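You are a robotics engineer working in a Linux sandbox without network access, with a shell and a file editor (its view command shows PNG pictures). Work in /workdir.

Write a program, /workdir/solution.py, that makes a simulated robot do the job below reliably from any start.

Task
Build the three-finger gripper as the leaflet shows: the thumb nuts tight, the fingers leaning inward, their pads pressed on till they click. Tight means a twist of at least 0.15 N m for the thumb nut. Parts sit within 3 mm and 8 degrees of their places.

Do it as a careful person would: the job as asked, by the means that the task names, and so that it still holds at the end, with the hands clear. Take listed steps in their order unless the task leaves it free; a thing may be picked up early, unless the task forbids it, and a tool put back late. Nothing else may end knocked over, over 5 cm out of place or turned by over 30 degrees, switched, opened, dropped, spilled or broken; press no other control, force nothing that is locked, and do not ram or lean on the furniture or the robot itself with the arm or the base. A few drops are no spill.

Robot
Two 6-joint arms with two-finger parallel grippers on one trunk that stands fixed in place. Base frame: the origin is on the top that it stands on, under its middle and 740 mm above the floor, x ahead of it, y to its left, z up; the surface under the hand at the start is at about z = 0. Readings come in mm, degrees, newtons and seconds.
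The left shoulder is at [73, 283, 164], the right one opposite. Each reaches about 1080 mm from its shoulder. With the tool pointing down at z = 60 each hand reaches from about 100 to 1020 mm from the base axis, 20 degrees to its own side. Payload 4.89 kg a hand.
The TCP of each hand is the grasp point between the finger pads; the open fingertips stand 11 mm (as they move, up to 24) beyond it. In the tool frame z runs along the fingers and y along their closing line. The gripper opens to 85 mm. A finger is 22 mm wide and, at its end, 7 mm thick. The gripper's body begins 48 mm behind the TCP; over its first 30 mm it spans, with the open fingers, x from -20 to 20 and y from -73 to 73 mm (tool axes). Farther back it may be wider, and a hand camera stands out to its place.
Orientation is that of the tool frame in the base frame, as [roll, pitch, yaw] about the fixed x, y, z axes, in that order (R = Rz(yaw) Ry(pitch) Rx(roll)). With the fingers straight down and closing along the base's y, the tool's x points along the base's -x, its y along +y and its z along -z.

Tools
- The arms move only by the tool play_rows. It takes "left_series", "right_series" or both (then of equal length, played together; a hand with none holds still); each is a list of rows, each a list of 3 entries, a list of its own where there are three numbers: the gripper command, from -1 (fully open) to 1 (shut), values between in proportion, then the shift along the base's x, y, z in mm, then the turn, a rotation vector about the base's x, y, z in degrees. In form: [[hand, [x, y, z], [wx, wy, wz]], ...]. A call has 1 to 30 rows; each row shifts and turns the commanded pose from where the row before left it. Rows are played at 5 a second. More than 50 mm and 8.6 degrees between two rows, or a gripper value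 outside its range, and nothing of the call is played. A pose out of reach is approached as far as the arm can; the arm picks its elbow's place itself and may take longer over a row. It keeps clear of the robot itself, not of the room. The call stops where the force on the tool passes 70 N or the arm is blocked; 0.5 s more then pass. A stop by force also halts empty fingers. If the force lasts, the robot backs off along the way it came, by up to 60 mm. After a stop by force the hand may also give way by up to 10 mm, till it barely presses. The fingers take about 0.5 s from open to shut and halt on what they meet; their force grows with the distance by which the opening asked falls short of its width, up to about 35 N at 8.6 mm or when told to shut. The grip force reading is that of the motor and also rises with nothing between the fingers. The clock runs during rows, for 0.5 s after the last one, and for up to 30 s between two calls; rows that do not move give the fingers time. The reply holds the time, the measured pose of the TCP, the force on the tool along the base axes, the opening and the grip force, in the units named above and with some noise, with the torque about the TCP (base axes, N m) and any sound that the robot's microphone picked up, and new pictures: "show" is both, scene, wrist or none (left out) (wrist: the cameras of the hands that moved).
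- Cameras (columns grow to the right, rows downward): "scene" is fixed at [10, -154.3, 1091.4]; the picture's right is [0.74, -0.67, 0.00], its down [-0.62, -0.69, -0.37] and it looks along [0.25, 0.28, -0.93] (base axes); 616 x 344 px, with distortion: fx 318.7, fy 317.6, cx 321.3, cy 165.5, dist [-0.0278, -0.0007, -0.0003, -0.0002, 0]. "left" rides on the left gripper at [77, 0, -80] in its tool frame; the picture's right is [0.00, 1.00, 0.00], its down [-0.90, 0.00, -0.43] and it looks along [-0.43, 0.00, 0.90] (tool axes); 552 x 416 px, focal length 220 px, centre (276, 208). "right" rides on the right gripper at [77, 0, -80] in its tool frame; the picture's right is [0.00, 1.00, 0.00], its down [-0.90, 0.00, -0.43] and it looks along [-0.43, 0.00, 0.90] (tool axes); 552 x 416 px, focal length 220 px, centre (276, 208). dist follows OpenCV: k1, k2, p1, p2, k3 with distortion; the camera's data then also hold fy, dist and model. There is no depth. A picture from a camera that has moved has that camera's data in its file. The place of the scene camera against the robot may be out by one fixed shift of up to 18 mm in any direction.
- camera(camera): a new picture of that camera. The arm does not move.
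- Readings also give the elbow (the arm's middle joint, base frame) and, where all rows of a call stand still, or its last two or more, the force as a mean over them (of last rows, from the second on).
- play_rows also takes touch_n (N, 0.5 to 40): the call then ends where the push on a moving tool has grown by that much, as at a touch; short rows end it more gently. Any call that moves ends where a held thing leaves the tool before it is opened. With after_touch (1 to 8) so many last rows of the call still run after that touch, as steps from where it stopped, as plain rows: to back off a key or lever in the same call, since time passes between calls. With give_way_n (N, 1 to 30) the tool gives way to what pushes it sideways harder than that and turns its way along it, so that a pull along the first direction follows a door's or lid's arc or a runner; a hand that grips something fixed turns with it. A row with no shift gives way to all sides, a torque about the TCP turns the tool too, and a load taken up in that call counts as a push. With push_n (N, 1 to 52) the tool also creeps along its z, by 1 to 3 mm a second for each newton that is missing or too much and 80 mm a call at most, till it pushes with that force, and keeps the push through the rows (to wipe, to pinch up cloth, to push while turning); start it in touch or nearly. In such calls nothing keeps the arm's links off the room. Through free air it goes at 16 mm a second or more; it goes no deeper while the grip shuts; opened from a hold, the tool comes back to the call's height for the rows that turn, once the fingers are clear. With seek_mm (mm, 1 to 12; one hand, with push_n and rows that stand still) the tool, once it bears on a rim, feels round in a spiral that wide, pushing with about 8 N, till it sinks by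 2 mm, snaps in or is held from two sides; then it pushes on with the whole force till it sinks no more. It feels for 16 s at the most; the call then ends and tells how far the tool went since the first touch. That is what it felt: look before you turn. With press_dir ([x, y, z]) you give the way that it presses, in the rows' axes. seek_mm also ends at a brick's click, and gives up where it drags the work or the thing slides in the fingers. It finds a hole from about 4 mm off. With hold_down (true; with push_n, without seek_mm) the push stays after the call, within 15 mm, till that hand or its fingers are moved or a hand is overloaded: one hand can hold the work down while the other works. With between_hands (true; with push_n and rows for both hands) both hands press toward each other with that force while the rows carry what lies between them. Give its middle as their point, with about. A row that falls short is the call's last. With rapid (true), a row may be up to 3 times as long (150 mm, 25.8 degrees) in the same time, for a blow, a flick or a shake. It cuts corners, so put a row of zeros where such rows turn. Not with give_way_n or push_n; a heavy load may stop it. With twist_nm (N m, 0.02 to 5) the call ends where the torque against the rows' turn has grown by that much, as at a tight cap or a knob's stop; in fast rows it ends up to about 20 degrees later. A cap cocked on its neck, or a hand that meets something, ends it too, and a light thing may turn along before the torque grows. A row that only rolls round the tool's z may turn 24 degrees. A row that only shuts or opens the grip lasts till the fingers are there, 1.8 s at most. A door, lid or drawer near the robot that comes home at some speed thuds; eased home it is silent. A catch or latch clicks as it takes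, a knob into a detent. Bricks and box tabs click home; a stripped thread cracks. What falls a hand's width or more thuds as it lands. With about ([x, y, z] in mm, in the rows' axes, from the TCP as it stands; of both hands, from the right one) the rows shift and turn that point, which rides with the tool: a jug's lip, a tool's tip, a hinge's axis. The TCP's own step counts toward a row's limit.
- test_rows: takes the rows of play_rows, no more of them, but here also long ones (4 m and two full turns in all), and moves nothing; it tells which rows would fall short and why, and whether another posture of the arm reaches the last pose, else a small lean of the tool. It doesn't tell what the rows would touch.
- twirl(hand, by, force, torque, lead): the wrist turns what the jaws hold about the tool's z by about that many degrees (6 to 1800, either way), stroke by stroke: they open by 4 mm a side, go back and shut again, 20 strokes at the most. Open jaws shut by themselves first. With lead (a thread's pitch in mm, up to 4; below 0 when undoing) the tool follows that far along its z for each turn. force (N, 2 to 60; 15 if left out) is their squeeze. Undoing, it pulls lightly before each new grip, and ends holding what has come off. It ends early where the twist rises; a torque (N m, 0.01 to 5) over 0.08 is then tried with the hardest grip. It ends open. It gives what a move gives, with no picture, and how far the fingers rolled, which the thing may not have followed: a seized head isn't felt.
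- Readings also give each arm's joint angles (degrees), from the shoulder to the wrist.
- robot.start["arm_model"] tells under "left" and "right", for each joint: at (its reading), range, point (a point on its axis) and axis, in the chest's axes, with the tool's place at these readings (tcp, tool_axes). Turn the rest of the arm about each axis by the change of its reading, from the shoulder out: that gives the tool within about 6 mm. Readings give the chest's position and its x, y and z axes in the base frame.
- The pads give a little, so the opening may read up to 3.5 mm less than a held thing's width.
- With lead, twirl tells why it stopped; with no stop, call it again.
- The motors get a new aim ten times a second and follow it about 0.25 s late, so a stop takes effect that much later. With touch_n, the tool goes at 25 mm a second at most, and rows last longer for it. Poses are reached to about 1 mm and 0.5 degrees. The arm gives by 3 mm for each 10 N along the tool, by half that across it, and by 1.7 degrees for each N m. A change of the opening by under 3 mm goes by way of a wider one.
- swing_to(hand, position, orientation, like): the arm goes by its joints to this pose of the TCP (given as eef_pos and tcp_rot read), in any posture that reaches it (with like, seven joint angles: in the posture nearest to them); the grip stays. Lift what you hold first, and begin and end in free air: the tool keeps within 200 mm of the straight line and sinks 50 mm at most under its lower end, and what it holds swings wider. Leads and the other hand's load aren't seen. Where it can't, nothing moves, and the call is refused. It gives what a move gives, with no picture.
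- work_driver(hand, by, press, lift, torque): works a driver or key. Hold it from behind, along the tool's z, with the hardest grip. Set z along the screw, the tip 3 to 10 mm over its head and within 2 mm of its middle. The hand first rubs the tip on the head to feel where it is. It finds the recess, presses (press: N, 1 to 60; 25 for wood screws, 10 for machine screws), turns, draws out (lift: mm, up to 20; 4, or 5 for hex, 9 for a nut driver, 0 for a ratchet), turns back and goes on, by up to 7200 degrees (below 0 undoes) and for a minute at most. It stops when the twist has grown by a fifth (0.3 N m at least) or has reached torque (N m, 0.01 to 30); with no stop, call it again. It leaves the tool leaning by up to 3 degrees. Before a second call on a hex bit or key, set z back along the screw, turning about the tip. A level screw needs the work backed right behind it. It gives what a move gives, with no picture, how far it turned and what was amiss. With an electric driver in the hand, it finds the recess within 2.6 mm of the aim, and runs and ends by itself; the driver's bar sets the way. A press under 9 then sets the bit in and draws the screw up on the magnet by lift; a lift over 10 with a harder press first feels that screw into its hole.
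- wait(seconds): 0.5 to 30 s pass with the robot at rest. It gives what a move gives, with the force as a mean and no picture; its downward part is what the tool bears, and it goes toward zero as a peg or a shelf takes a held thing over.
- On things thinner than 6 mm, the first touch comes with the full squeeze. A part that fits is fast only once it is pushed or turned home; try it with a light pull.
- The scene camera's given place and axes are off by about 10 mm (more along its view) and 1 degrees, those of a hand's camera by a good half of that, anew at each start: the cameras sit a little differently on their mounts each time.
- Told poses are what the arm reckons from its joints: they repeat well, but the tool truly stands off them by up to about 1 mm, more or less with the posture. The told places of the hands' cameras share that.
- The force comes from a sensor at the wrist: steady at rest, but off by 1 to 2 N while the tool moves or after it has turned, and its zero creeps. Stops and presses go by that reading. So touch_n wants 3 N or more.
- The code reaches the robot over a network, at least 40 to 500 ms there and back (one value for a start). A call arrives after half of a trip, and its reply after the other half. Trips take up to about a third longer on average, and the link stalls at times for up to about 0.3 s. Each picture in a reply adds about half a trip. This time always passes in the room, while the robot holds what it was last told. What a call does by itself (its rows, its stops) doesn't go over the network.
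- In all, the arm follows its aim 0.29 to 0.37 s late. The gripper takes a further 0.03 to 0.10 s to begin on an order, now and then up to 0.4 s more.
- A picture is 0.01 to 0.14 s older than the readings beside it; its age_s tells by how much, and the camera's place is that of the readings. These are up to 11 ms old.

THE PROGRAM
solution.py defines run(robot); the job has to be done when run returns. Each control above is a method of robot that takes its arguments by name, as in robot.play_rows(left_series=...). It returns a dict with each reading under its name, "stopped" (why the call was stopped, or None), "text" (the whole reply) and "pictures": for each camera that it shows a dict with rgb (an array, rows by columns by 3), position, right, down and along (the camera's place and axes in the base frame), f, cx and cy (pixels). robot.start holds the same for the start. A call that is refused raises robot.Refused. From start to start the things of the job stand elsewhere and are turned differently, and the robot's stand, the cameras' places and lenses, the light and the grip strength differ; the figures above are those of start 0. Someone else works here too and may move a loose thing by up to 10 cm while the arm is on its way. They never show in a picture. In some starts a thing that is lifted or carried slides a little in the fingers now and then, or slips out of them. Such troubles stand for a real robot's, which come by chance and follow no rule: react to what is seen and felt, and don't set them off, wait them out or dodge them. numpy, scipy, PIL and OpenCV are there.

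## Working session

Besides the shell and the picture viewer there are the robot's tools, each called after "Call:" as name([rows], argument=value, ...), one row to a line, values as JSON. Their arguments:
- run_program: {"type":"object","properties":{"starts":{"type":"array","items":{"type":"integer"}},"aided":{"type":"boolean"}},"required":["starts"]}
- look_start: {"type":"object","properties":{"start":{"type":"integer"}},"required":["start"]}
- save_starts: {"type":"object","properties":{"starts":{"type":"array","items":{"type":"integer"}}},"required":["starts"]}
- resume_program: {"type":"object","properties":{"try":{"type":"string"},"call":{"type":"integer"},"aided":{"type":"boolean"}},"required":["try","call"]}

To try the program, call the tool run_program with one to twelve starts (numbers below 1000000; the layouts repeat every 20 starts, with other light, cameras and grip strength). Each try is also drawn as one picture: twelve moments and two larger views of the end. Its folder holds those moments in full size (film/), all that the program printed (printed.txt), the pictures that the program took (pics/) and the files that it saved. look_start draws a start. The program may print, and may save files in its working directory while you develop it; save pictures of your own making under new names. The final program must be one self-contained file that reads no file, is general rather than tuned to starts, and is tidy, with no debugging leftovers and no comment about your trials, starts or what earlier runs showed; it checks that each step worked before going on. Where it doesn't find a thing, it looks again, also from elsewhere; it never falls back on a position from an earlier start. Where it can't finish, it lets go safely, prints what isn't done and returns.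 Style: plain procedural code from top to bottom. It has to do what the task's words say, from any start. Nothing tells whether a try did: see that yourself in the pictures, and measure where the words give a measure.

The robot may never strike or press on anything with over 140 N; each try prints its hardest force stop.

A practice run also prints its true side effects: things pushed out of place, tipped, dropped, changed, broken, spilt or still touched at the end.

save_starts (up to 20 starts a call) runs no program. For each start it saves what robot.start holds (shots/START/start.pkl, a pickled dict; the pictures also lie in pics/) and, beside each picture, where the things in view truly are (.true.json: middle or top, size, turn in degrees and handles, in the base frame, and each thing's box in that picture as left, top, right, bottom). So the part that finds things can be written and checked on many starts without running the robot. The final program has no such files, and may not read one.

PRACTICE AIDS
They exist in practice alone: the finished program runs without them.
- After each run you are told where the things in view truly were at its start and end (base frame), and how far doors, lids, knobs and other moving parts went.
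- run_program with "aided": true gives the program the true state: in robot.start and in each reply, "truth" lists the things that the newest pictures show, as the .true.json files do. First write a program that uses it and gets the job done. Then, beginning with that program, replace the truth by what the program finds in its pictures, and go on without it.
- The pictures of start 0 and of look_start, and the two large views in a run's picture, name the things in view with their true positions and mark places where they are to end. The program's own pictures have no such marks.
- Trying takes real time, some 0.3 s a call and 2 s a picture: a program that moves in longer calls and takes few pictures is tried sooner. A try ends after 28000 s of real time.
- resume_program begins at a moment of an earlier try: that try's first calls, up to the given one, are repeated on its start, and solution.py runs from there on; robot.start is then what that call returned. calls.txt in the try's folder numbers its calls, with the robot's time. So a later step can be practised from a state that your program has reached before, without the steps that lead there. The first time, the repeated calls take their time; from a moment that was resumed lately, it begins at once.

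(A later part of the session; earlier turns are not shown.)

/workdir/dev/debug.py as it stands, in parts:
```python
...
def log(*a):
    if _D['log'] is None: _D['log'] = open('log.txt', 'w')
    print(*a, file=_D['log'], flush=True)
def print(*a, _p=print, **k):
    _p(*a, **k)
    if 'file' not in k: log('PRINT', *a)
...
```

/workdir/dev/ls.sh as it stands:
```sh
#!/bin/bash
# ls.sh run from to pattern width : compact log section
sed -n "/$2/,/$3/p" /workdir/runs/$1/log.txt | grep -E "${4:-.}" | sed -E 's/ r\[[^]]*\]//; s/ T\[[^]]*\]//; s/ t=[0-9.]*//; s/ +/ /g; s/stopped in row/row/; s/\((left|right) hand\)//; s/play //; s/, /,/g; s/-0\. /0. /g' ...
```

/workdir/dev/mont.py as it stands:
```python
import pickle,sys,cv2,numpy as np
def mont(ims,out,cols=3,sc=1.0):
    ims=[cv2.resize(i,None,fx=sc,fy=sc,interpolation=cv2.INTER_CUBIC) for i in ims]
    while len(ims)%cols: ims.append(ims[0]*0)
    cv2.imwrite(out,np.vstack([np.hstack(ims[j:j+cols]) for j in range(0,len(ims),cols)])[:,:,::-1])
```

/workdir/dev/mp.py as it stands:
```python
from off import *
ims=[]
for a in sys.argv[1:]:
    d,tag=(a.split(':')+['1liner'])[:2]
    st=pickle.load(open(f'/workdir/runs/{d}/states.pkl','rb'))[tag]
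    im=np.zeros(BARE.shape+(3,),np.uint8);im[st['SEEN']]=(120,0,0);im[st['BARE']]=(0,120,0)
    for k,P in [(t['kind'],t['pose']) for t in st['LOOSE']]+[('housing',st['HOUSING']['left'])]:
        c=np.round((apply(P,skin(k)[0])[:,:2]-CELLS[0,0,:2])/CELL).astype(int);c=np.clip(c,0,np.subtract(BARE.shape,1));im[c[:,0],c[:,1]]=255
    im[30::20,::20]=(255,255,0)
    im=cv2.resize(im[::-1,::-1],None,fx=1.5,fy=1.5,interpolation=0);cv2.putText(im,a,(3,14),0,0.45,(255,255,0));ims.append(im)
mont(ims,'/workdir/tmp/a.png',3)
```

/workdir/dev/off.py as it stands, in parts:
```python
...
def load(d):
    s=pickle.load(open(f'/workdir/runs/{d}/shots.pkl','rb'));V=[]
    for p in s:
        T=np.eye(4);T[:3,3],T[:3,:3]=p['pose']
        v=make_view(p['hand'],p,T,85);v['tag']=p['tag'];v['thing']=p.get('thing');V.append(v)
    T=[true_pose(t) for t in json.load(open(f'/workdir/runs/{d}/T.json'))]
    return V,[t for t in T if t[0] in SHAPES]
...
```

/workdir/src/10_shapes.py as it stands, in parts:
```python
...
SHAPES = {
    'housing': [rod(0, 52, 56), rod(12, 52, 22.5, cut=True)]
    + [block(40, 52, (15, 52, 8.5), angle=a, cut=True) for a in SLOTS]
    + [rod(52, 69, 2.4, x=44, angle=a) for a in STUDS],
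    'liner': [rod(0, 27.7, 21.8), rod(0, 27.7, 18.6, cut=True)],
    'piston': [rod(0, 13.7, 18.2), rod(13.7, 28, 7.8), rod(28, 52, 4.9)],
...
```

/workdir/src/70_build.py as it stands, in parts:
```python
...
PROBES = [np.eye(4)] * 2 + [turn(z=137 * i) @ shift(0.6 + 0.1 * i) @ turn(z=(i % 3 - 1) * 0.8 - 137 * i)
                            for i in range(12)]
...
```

View /workdir/tmp/a.png

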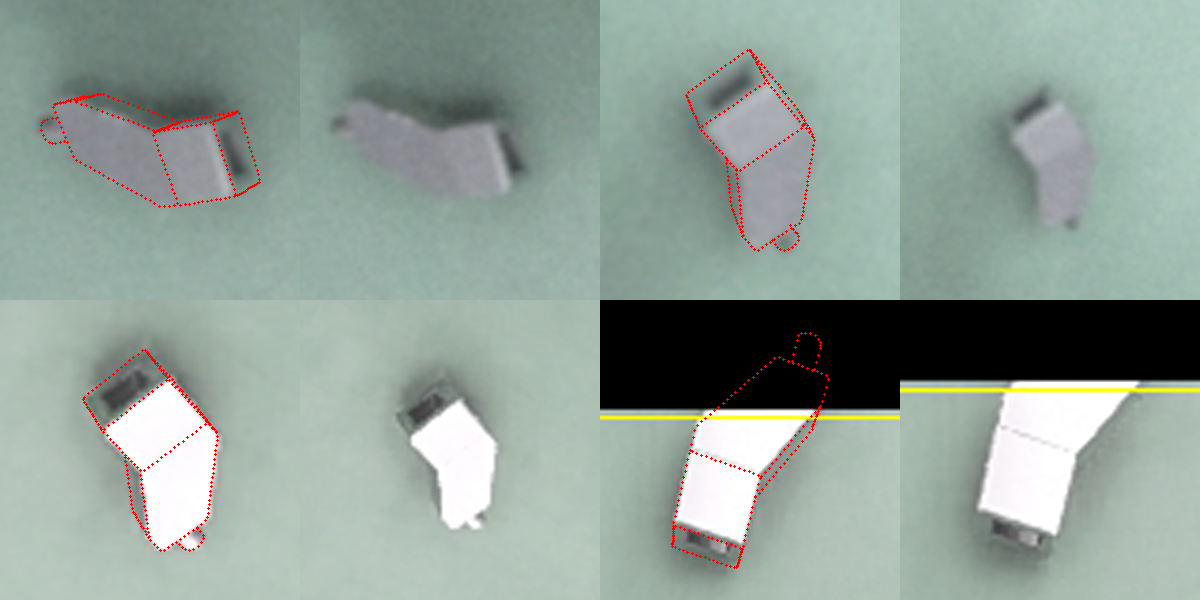

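```bash
cd /workdir && dev/ls.sh 019_start4 '====  14pad' 'JOB pad right False' . 170 | tail -32 | grep -v 'fit follow' ; echo; dev/ls.sh 019_start4 'JOB pad left True' 'PRINT' . 170 | head -24 | tail -12
```

```text
 confirm pad 2 [-0.18 -0.07 0. 0. 0. 0. ] 0.75
 #780 right 2 p[397.2,-301.7,30.8] F[-0.1,-0.1,0.7] w16.8 f41.7
 #781 right 5 p[397.3,-301.5,100.5] F[0.0,-0.1,-0.6] w16.8 f41.7
 #783 right 10 p[315.4,-84.2,181.1] F[0.2,-0.4,-0.2] w16.8 f41.6
 #784 pic 113 right
 fit held_pose pad 1 [113] [-1.87 -0.18 0.48 0. -4.06 0.02] 0.76
 fit held_pose pad 1 [113] [-1.63 -0.16 0. 0. 0. 0. ] 0.63
 fit take_aim finger 1 [113] [ 0.02 0.33 0. -0.1 -0.23 0.1 ] 0.73
 #785 right 2 p[313.8,-83.7,153.2] F[-0.1,-0.2,0.1] w16.8 f41.6
 #786 pic 114 right
 fit held_pose pad 1 [114] [-2.2 -0.38 0.65 0. -3.26 0.05] 0.68
 fit held_pose pad 1 [114] [-1.65 -0.42 0. 0. 0. 0. ] 0.59
 fit take_aim finger 1 [113,114] [-0.09 0.21 0. -0.26 -0.48 0.26] 0.72
 #787 right 2 p[313.5,-82.8,144.5] F[0.4,0.0,0.3] w16.8 f42.2
 #788 right 4 p[313.4,-83.1,144.4] F[-0.1,-0.1,0.0] w16.8 f41.9
 #789 right 4 p[313.4,-83.2,144.3] F[0.3,-0.1,-0.5] w16.8 f42.2
 #790 right 4 p[313.3,-83.6,144.3] F[0.4,-0.1,-0.2] w16.8 f41.6
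 #791 right 8 {'touch_n': 4} p[313.9,-83.8,138.1] F[-0.1,-0.2,0.1] w16.8 f41.6 row 5 : TOUCH
 INSERT pad [-0.61 -0.1 -5.8 0. 0. 0. ]
 #792 right 10 {'touch_n': 12} p[314.0,-83.8,130.4] F[2.3,-0.3,1.1] w16.8 f41.6 heard: snap row 8 : TOUCH
 #793 right 2 p[312.8,-83.2,130.3] F[0.0,-0.3,-0.3] w24.0 f0.0
 #794 right 5 p[312.9,-83.6,200.1] F[-0.3,-0.4,-0.7] w24.0 f0.0
 #795 pic 115 right
 fit check_seat pad 1 [115] [ 0.32 0.1 0. 0. 0. 0. ] 0.8
 SEATED pad 0.34 0.8
==== 15pad call 795 wall 1436
 #796 test right right hand would fall short: row 6 (row 6: the arm would meet the robot's body; short by 13.0 mm and 0.0 degrees; another posture of the arm reaches the 
 #797 test right right hand would fall short: row 5,6 (row 5: the arm would meet the robot's body; short by 50.0 mm and 0.0 degrees; another posture of the arm reaches th
 JOB pad right False [ 148.15 -287.89 0. 0. 0. 0. ] [276.92 44.73 13.98 -7.25 29.11]

 fit held_pose pad 1 [120] [-0.98 -0.12 0.29 0. -3.38 0.03] 0.89
 fit held_pose pad 1 [120] [-0.79 -0.08 0. 0. 0. 0. ] 0.72
 fit follow_housing housing 15 [120] [0.84 0.35 0. 0. 0. 0.12] 0.76
 fit take_aim finger 1 [120] [-0.26 0.19 0. 0.11 -0.63 -0.03] 0.68
 #830 left 2 p[314.6,-82.9,152.9] F[-0.1,1.5,-0.7] w16.8 f41.3
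 #831 pic 121 left
 fit held_pose pad 1 [121] [-0.51 -0.27 0.04 0. -2.48 -0.03] 0.76
 fit held_pose pad 1 [121] [-0.43 -0.18 0. 0. 0. 0. ] 0.63
 fit follow_housing housing 15 [121] [-0.18 0.03 0. 0. 0. -0.02] 0.8
 fit take_aim finger 1 [120,121] [-0.11 0.28 0. 0.39 -0.46 0.45] 0.7
 #832 left 2 p[316.8,-84.3,150.0] F[1.6,2.0,12.2] w16.8 f42.0
PRINT Trying again: the left hand did not get to its aim (out of reach).
```

```bash
cd /workdir && cat > dev/t9.py <<'E'
from off import *
for s in range(20):
    T={}
    for f in glob.glob(f'/workdir/shots/{s}/pics/*.true.json'):
        j=json.load(open(f)); j=j if isinstance(j,list) else j.get('things',j)
        for t in j: T[(t['name'],tuple(np.round(t['centre'][:2])))]=t
    H=[k for k in T if 'housing' in k[0]]
    o=f'{s} '
    for k in H: 
        p=np.array(k[1]);o+=f"H{p} dL {np.linalg.norm(p-[60,420]):.0f} dR {np.linalg.norm(p-[60,-420]):.0f}"
    P=np.array([k[1] for k in T if k[0].split()[-1] in SHAPES])
    o+=f" parts {len(P)} x{P[:,0].min():.0f}..{P[:,0].max():.0f} y{P[:,1].min():.0f}..{P[:,1].max():.0f} "+' '.join(f"{k[0].split()[-1]}({k[1][0]:.0f},{k[1][1]:.0f})" for k in T if k[0].split()[-1] not in SHAPES)
    print(o)
E
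cd dev && python3 t9.py; python3 mp.py 019_start13:end 019_start8:end 019_start9
```

```text
0 H[265.  -2.] dL 469 dR 466 parts 16 x78..418 y-370..358 
1 H[327.  25.] dL 477 dR 519 parts 16 x204..482 y-393..417 
2 H[ 155. -193.] dL 620 dR 246 parts 16 x155..599 y-419..294 
3 H[376. -71.] dL 584 dR 471 parts 16 x99..511 y-435..339 
4 H[ 341. -107.] dL 597 dR 421 parts 16 x125..557 y-307..429 
5 H[286.  44.] dL 439 dR 516 parts 16 x136..455 y-340..459 
6 H[483. -59.] dL 639 dR 556 parts 14 x230..568 y-524..223 leaflet(684,-108) bin(668,420)
7 H[327. -39.] dL 531 dR 465 parts 16 x75..467 y-459..361 
8 H[397. -52.] dL 580 dR 499 parts 15 x186..608 y-431..360 bin(668,520)
9 H[357. -27.] dL 537 dR 493 parts 16 x31..568 y-261..371 
10 H[240.  43.] dL 418 dR 497 parts 16 x216..587 y-404..431 
11 H[257.  26.] dL 441 dR 488 parts 16 x177..514 y-240..485 
12 H[232.  48.] dL 410 dR 499 parts 16 x137..593 y-319..317 
13  parts 16 x110..474 y-407..445 
14 H[ 359. -176.] dL 667 dR 386 parts 16 x141..584 y-519..225 
15 H[303. -85.] dL 560 dR 414 parts 16 x146..514 y-304..366 
16 H[175.  51.] dL 387 dR 485 parts 16 x131..485 y-439..394 
17 H[440. -49.] dL 604 dR 531 parts 16 x164..453 y-317..315 
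18  parts 14 x211..501 y-387..268 glass(638,-570) leaflet(637,-69)
19 H[219. -54.] dL 500 dR 399 parts 16 x187..617 y-437..358 
```

View /workdir/tmp/a.png

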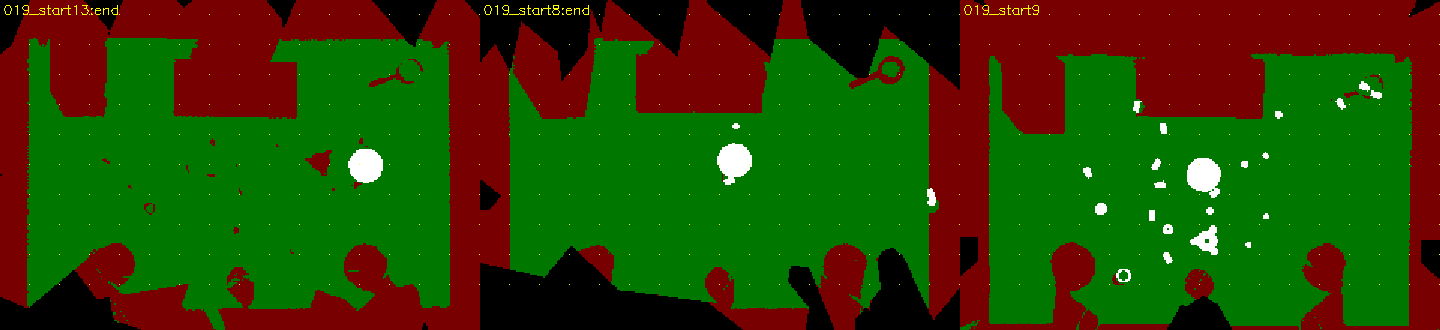

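```bash
cd /workdir && python3 - <<'E'
import json,glob
for s in (6,8,18):
    seen=set()
    for f in glob.glob(f'/workdir/shots/{s}/pics/*.true.json'):
        j=json.load(open(f)); j=j if isinstance(j,list) else j.get('things',j)
        for t in j:
            if t['name'].split()[-1] in('leaflet','bin','glass','block') and t['name'] not in seen: seen.add(t['name']);print(s,t)
E
cd dev; grep -E 'pic' ../runs/019_start8/log.txt | tail -1; python3 - <<'E'
import pickle,numpy as np
V=pickle.load(open('/workdir/runs/019_start8/views.pkl','rb'))
for v in V:
    c=v['told'][:3,3]
    if c[0]>520: print(v['id'],c.round(),v['told'][:3,2].round(2))
E
```

```text
6 {'name': 'leaflet', 'centre': [684.0, -108.0, 133.0], 'size': [420.0, 193.0, 265.0], 'yaw': -92.0, 'tilt': 0, 'foot_top_z': [0.0, 265.0], 'box': [360, 8, 550, 190]}
6 {'name': 'parts bin', 'centre': [668.0, 420.0, 63.0], 'size': [150.0, 235.0, 125.0], 'yaw': -90.0, 'tilt': 0, 'foot_top_z': [0.0, 125.0], 'handles': [[554.0, 420.0, 65.0]], 'box': [306, 5, 365, 70]}
8 {'name': 'parts bin', 'centre': [668.0, 520.0, 63.0], 'size': [150.0, 235.0, 125.0], 'yaw': -90.0, 'tilt': 0, 'foot_top_z': [0.0, 125.0], 'handles': [[554.0, 520.0, 65.0]], 'box': [300, 31, 383, 89]}
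18 {'name': 'magnifying glass', 'centre': [638.0, -570.0, 9.0], 'size': [190.0, 83.0, 18.0], 'yaw': -70.0, 'tilt': 0, 'foot_top_z': [0.0, 18.0], 'handles': [[622.0, -525.0, 9.0]], 'box': [257, 60, 283, 87]}
18 {'name': 'leaflet', 'centre': [637.0, -69.0, 133.0], 'size': [420.0, 193.0, 265.0], 'yaw': -91.0, 'tilt': 0, 'foot_top_z': [0.0, 265.0], 'box': [63, 19, 254, 213]}
  #755 pic 128 right
45 [532. -54. 213.] [-0.43  0.02 -0.9 ]
46 [534. -55. 184.] [-0.43  0.03 -0.9 ]
47 [534. -55. 231.] [-0.43  0.03 -0.9 ]
94 [ 609. -287.  181.] [-0.    0.43 -0.9 ]
95 [ 608. -287.  110.] [-0.    0.43 -0.9 ]
```

View /workdir/runs/019_start8/film.png

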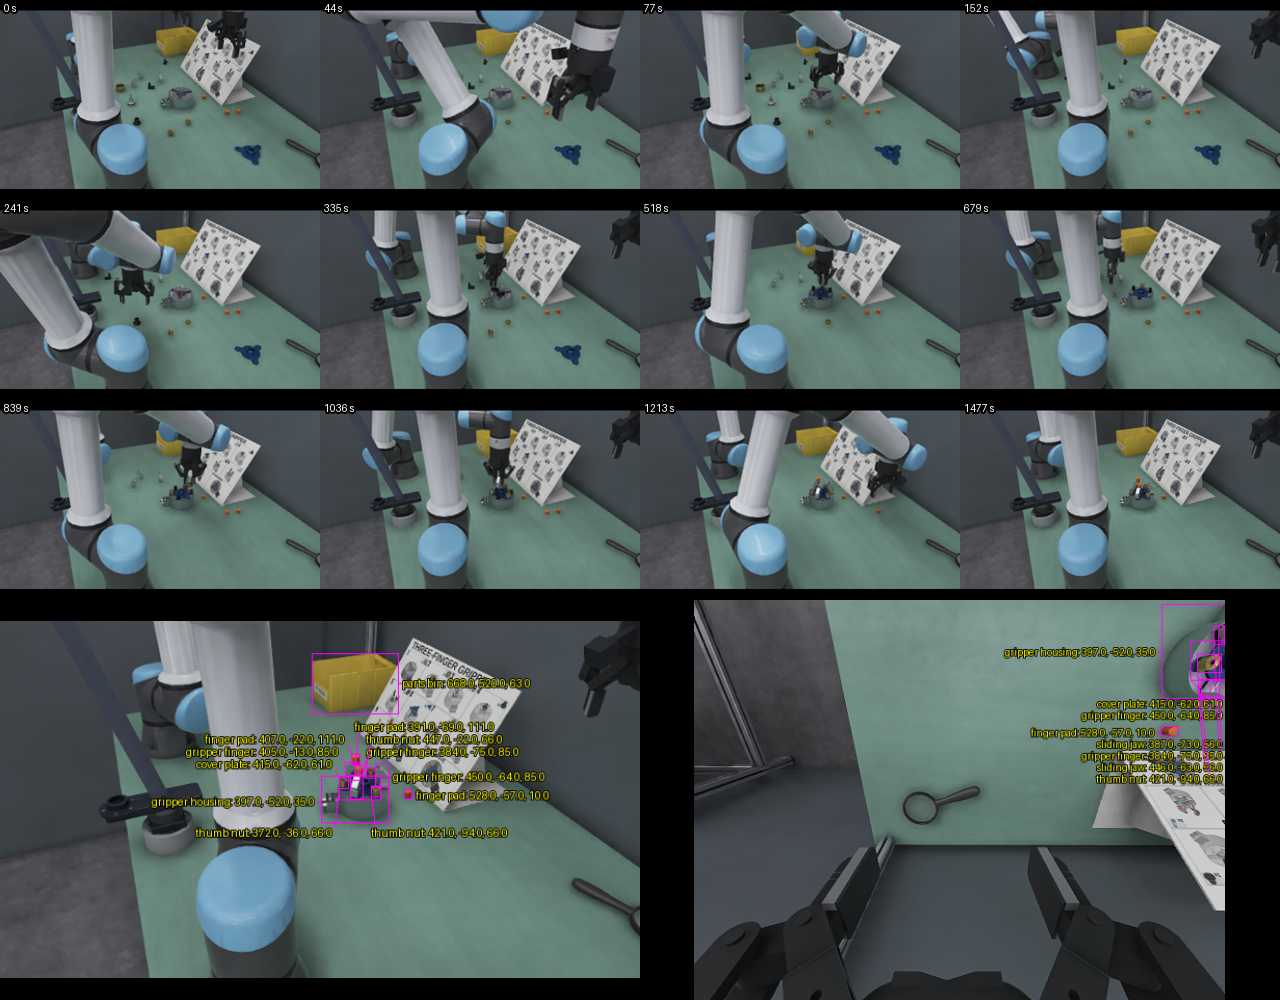

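```bash
cd /workdir && cat > dev/pb.py <<'E'
from off import *
import re
def nums(l): return [float(x) for x in re.findall(r'\[([^\]]*)\]',l)[-1].split()]
for f in sorted(glob.glob(f'/workdir/runs/{sys.argv[1]}*/log.txt')):
    o=f.split('/')[-2]
    for l in open(f):
        if 'JOB pad' in l and 'True' in l: n=0;o+=' | '+l.split()[2][0]
        if 'held_pose pad' in l: h=nums(l);pid=re.findall(r'\[(\d+)\]',l)[0]
        if 'INSERT pad' in l:
            n+=1;v=nums(l)
            if v[2]>-6.5: o+=f" n{n} pic{pid} probe{PROBES[n-1][:2,3].round(1)} end{v[:2]} held{h[0]:.1f}"
    if '|' in o: print(o)
E
cd dev; python3 pb.py 019
```

```text
019_start1 | r n1 pic95 probe[0. 0.] end[-0.34, -0.14] held-1.1 | r n1 pic102 probe[0. 0.] end[-0.19, 0.42] held-0.4 | r n2 pic108 probe[0. 0.] end[0.04, 0.91] held0.3
019_start10 | r n1 pic137 probe[0. 0.] end[-0.14, -0.55] held-0.4 | r n1 pic142 probe[0. 0.] end[-1.06, -0.31] held-1.4 | r n3 pic149 probe[0.6 0. ] end[-0.07, -0.07] held-0.2
019_start2 | r n1 pic108 probe[0. 0.] end[-0.94, 0.38] held-0.1 | l n3 pic117 probe[0.6 0. ] end[-0.38, 0.32] held-0.5 | r n2 pic123 probe[0. 0.] end[-0.48, 0.14] held0.3
019_start4 | r n1 pic114 probe[0. 0.] end[-0.61, -0.1] held-1.6 | l | l | l | l | r n1 pic142 probe[0. 0.] end[0.21, -0.07] held-0.2 | l | l | l | l | l | l
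019_start5 | r | r n3 pic182 probe[0.6 0. ] end[-0.32, 0.06] held1.5 | r n1 pic189 probe[0. 0.] end[0.2, 0.2] held-0.3 | r n1 pic194 probe[0. 0.] end[-0.42, 0.47] held-0.7
019_start6 | r n1 pic97 probe[0. 0.] end[0.14, -0.91] held-0.6 | r n1 pic102 probe[0. 0.] end[-0.1, 0.05] held0.4 | r n1 pic107 probe[0. 0.] end[-0.22, -0.09] held-1.2
019_start8 | r n5 pic92 probe[ 0.1 -0.8] end[-0.03, -1.03] held-0.6 | r n1 pic97 probe[0. 0.] end[-0.33, -0.44] held-1.1
019_start9 | r n5 pic113 probe[ 0.1 -0.8] end[-0.22, -0.37] held-0.2 | r n1 pic118 probe[0. 0.] end[-0.35, -0.1] held1.1 | r n8 pic130 probe[ 0.9 -0.6] end[-0.1, 0.73] held-1.4
```

```bash
cd /workdir && for s in 1 4 9 0; do grep -B3 -m1 'PRINT.*out of reach' runs/019_start$s/log.txt | sed -E 's/ F\[[^]]*\] T\[[^]]*\]//; s/ +/ /g' | cut -c1-230 | head -3; done; python3 - <<'E'
import pickle,numpy as np
s=pickle.load(open('/workdir/shots/0/start.pkl','rb'));print(s['arm_model']['left'])
E
```

```text
 #608 t=1221.7 play left 2 p[333.3, -110.3, 29.9] r[-180.0, -45.2, 120.3] w34.4 f0.1
 #609 t=1223.6 play left 4 p[357.3, -153.1, 80.8] r[179.9, -45.2, 120.3] w34.4 f0.0
 #610 t=1225.8 play left 27 p[357.5, -153.1, 280.9] r[179.9, -44.9, 120.3] w34.4 f0.0 left hand out of reach, approached as far as the arm can: row 5 (row 5: joint 3 at its end (1 is at the shoulder); short by 7.0 mm and 0.0 degre
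 #120 t=244.0 play right 2 p[330.1, 56.7, 26.6] r[-180.0, -60.2, -90.2] w59.6 f0.0
 #121 t=245.9 play right 4 p[329.7, 116.6, 63.3] r[179.9, -60.1, -90.2] w59.6 f0.1
 #122 t=248.5 play right 26 p[330.1, 116.5, 333.4] r[-180.0, -59.8, -90.0] w59.6 f0.1 right hand out of reach, approached as far as the arm can: row 7 (row 7: joint 3 at its end (1 is at the shoulder); short by 37.0 mm and 0.0 deg
 #89 t=184.3 play left 2 p[311.4, -148.2, 31.9] r[-179.7, -29.8, 119.9] w60.0 f0.1
 #90 t=186.2 play left 4 p[329.2, -177.8, 94.4] r[-179.7, -29.8, 119.9] w60.0 f0.1
 #91 t=188.9 play left 29 p[329.0, -177.3, 363.3] r[-179.7, -29.7, 119.9] w60.0 f0.1 left hand out of reach, approached as far as the arm can: row 7 (row 7: joint 3 at its end (1 is at the shoulder); short by 7.0 mm and 0.0 degree
 #1490 test right right hand would fall short: row 2, 3, 4, 5, 6, 7, 8 (row 2: the arm would meet the robot's body; short by 3.0 mm and 14.0 degrees; another posture of the arm reaches the
 #1491 t=2352.5 play right 30 p[-16.6, -93.3, 190.4] r[-179.8, -0.1, 176.3] w85.3 f0.1 right hand out of reach, approached as far as the arm can: row 5 (row 5: the arm would meet the robot's body; short by 1.0 mm and 6.0 degrees)
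 #1492 t=2353.6 play right 3 p[-16.5, -93.3, 190.5] r[-179.8, -0.2, 176.2] w85.3 f0.2 right hand out of reach, approached as far as the arm can: row 1 (row 1: the arm would meet the robot's body; short by 2.0 mm and 8.0 degrees)
{'at': [-5.4, 6.69, 0.0, 80.82, 87.63, 90.03, -5.5], 'range': [[-170.0, 170.0], [-95.0, 112.0], [0.0, 0.0], [2.0, 164.0], [-66.0, 273.0], [-170.0, 170.0], [-175.0, 175.0]], 'point': [[60.0, 420.0, 0.0], [73.0, 282.6, 0.0], [73.0, 282.6, 0.0], [109.9, 417.7, 422.1], [499.8, 454.5, 439.2], [511.8, 328.1, 439.2], [611.5, 337.6, 339.4]], 'axis': [[0.0, 0.0, -1.0], [-0.0941, 0.9956, 0.0], [0.0, 0.0, 0.0], [-0.0941, 0.9956, 0.0], [0.0941, -0.9956, 0.0], [0.9956, 0.0941, 0.0021], [-0.002, -0.0007, 1.0]], 'slides': [False, False, False, False, False, False, False], 'tcp': [611.8, 337.7, 197.3], 'tool_axes': [[-1.0, 0.0018, -0.002], [0.0018, 1.0, 0.0007], [0.002, 0.0007, -1.0]]}
```

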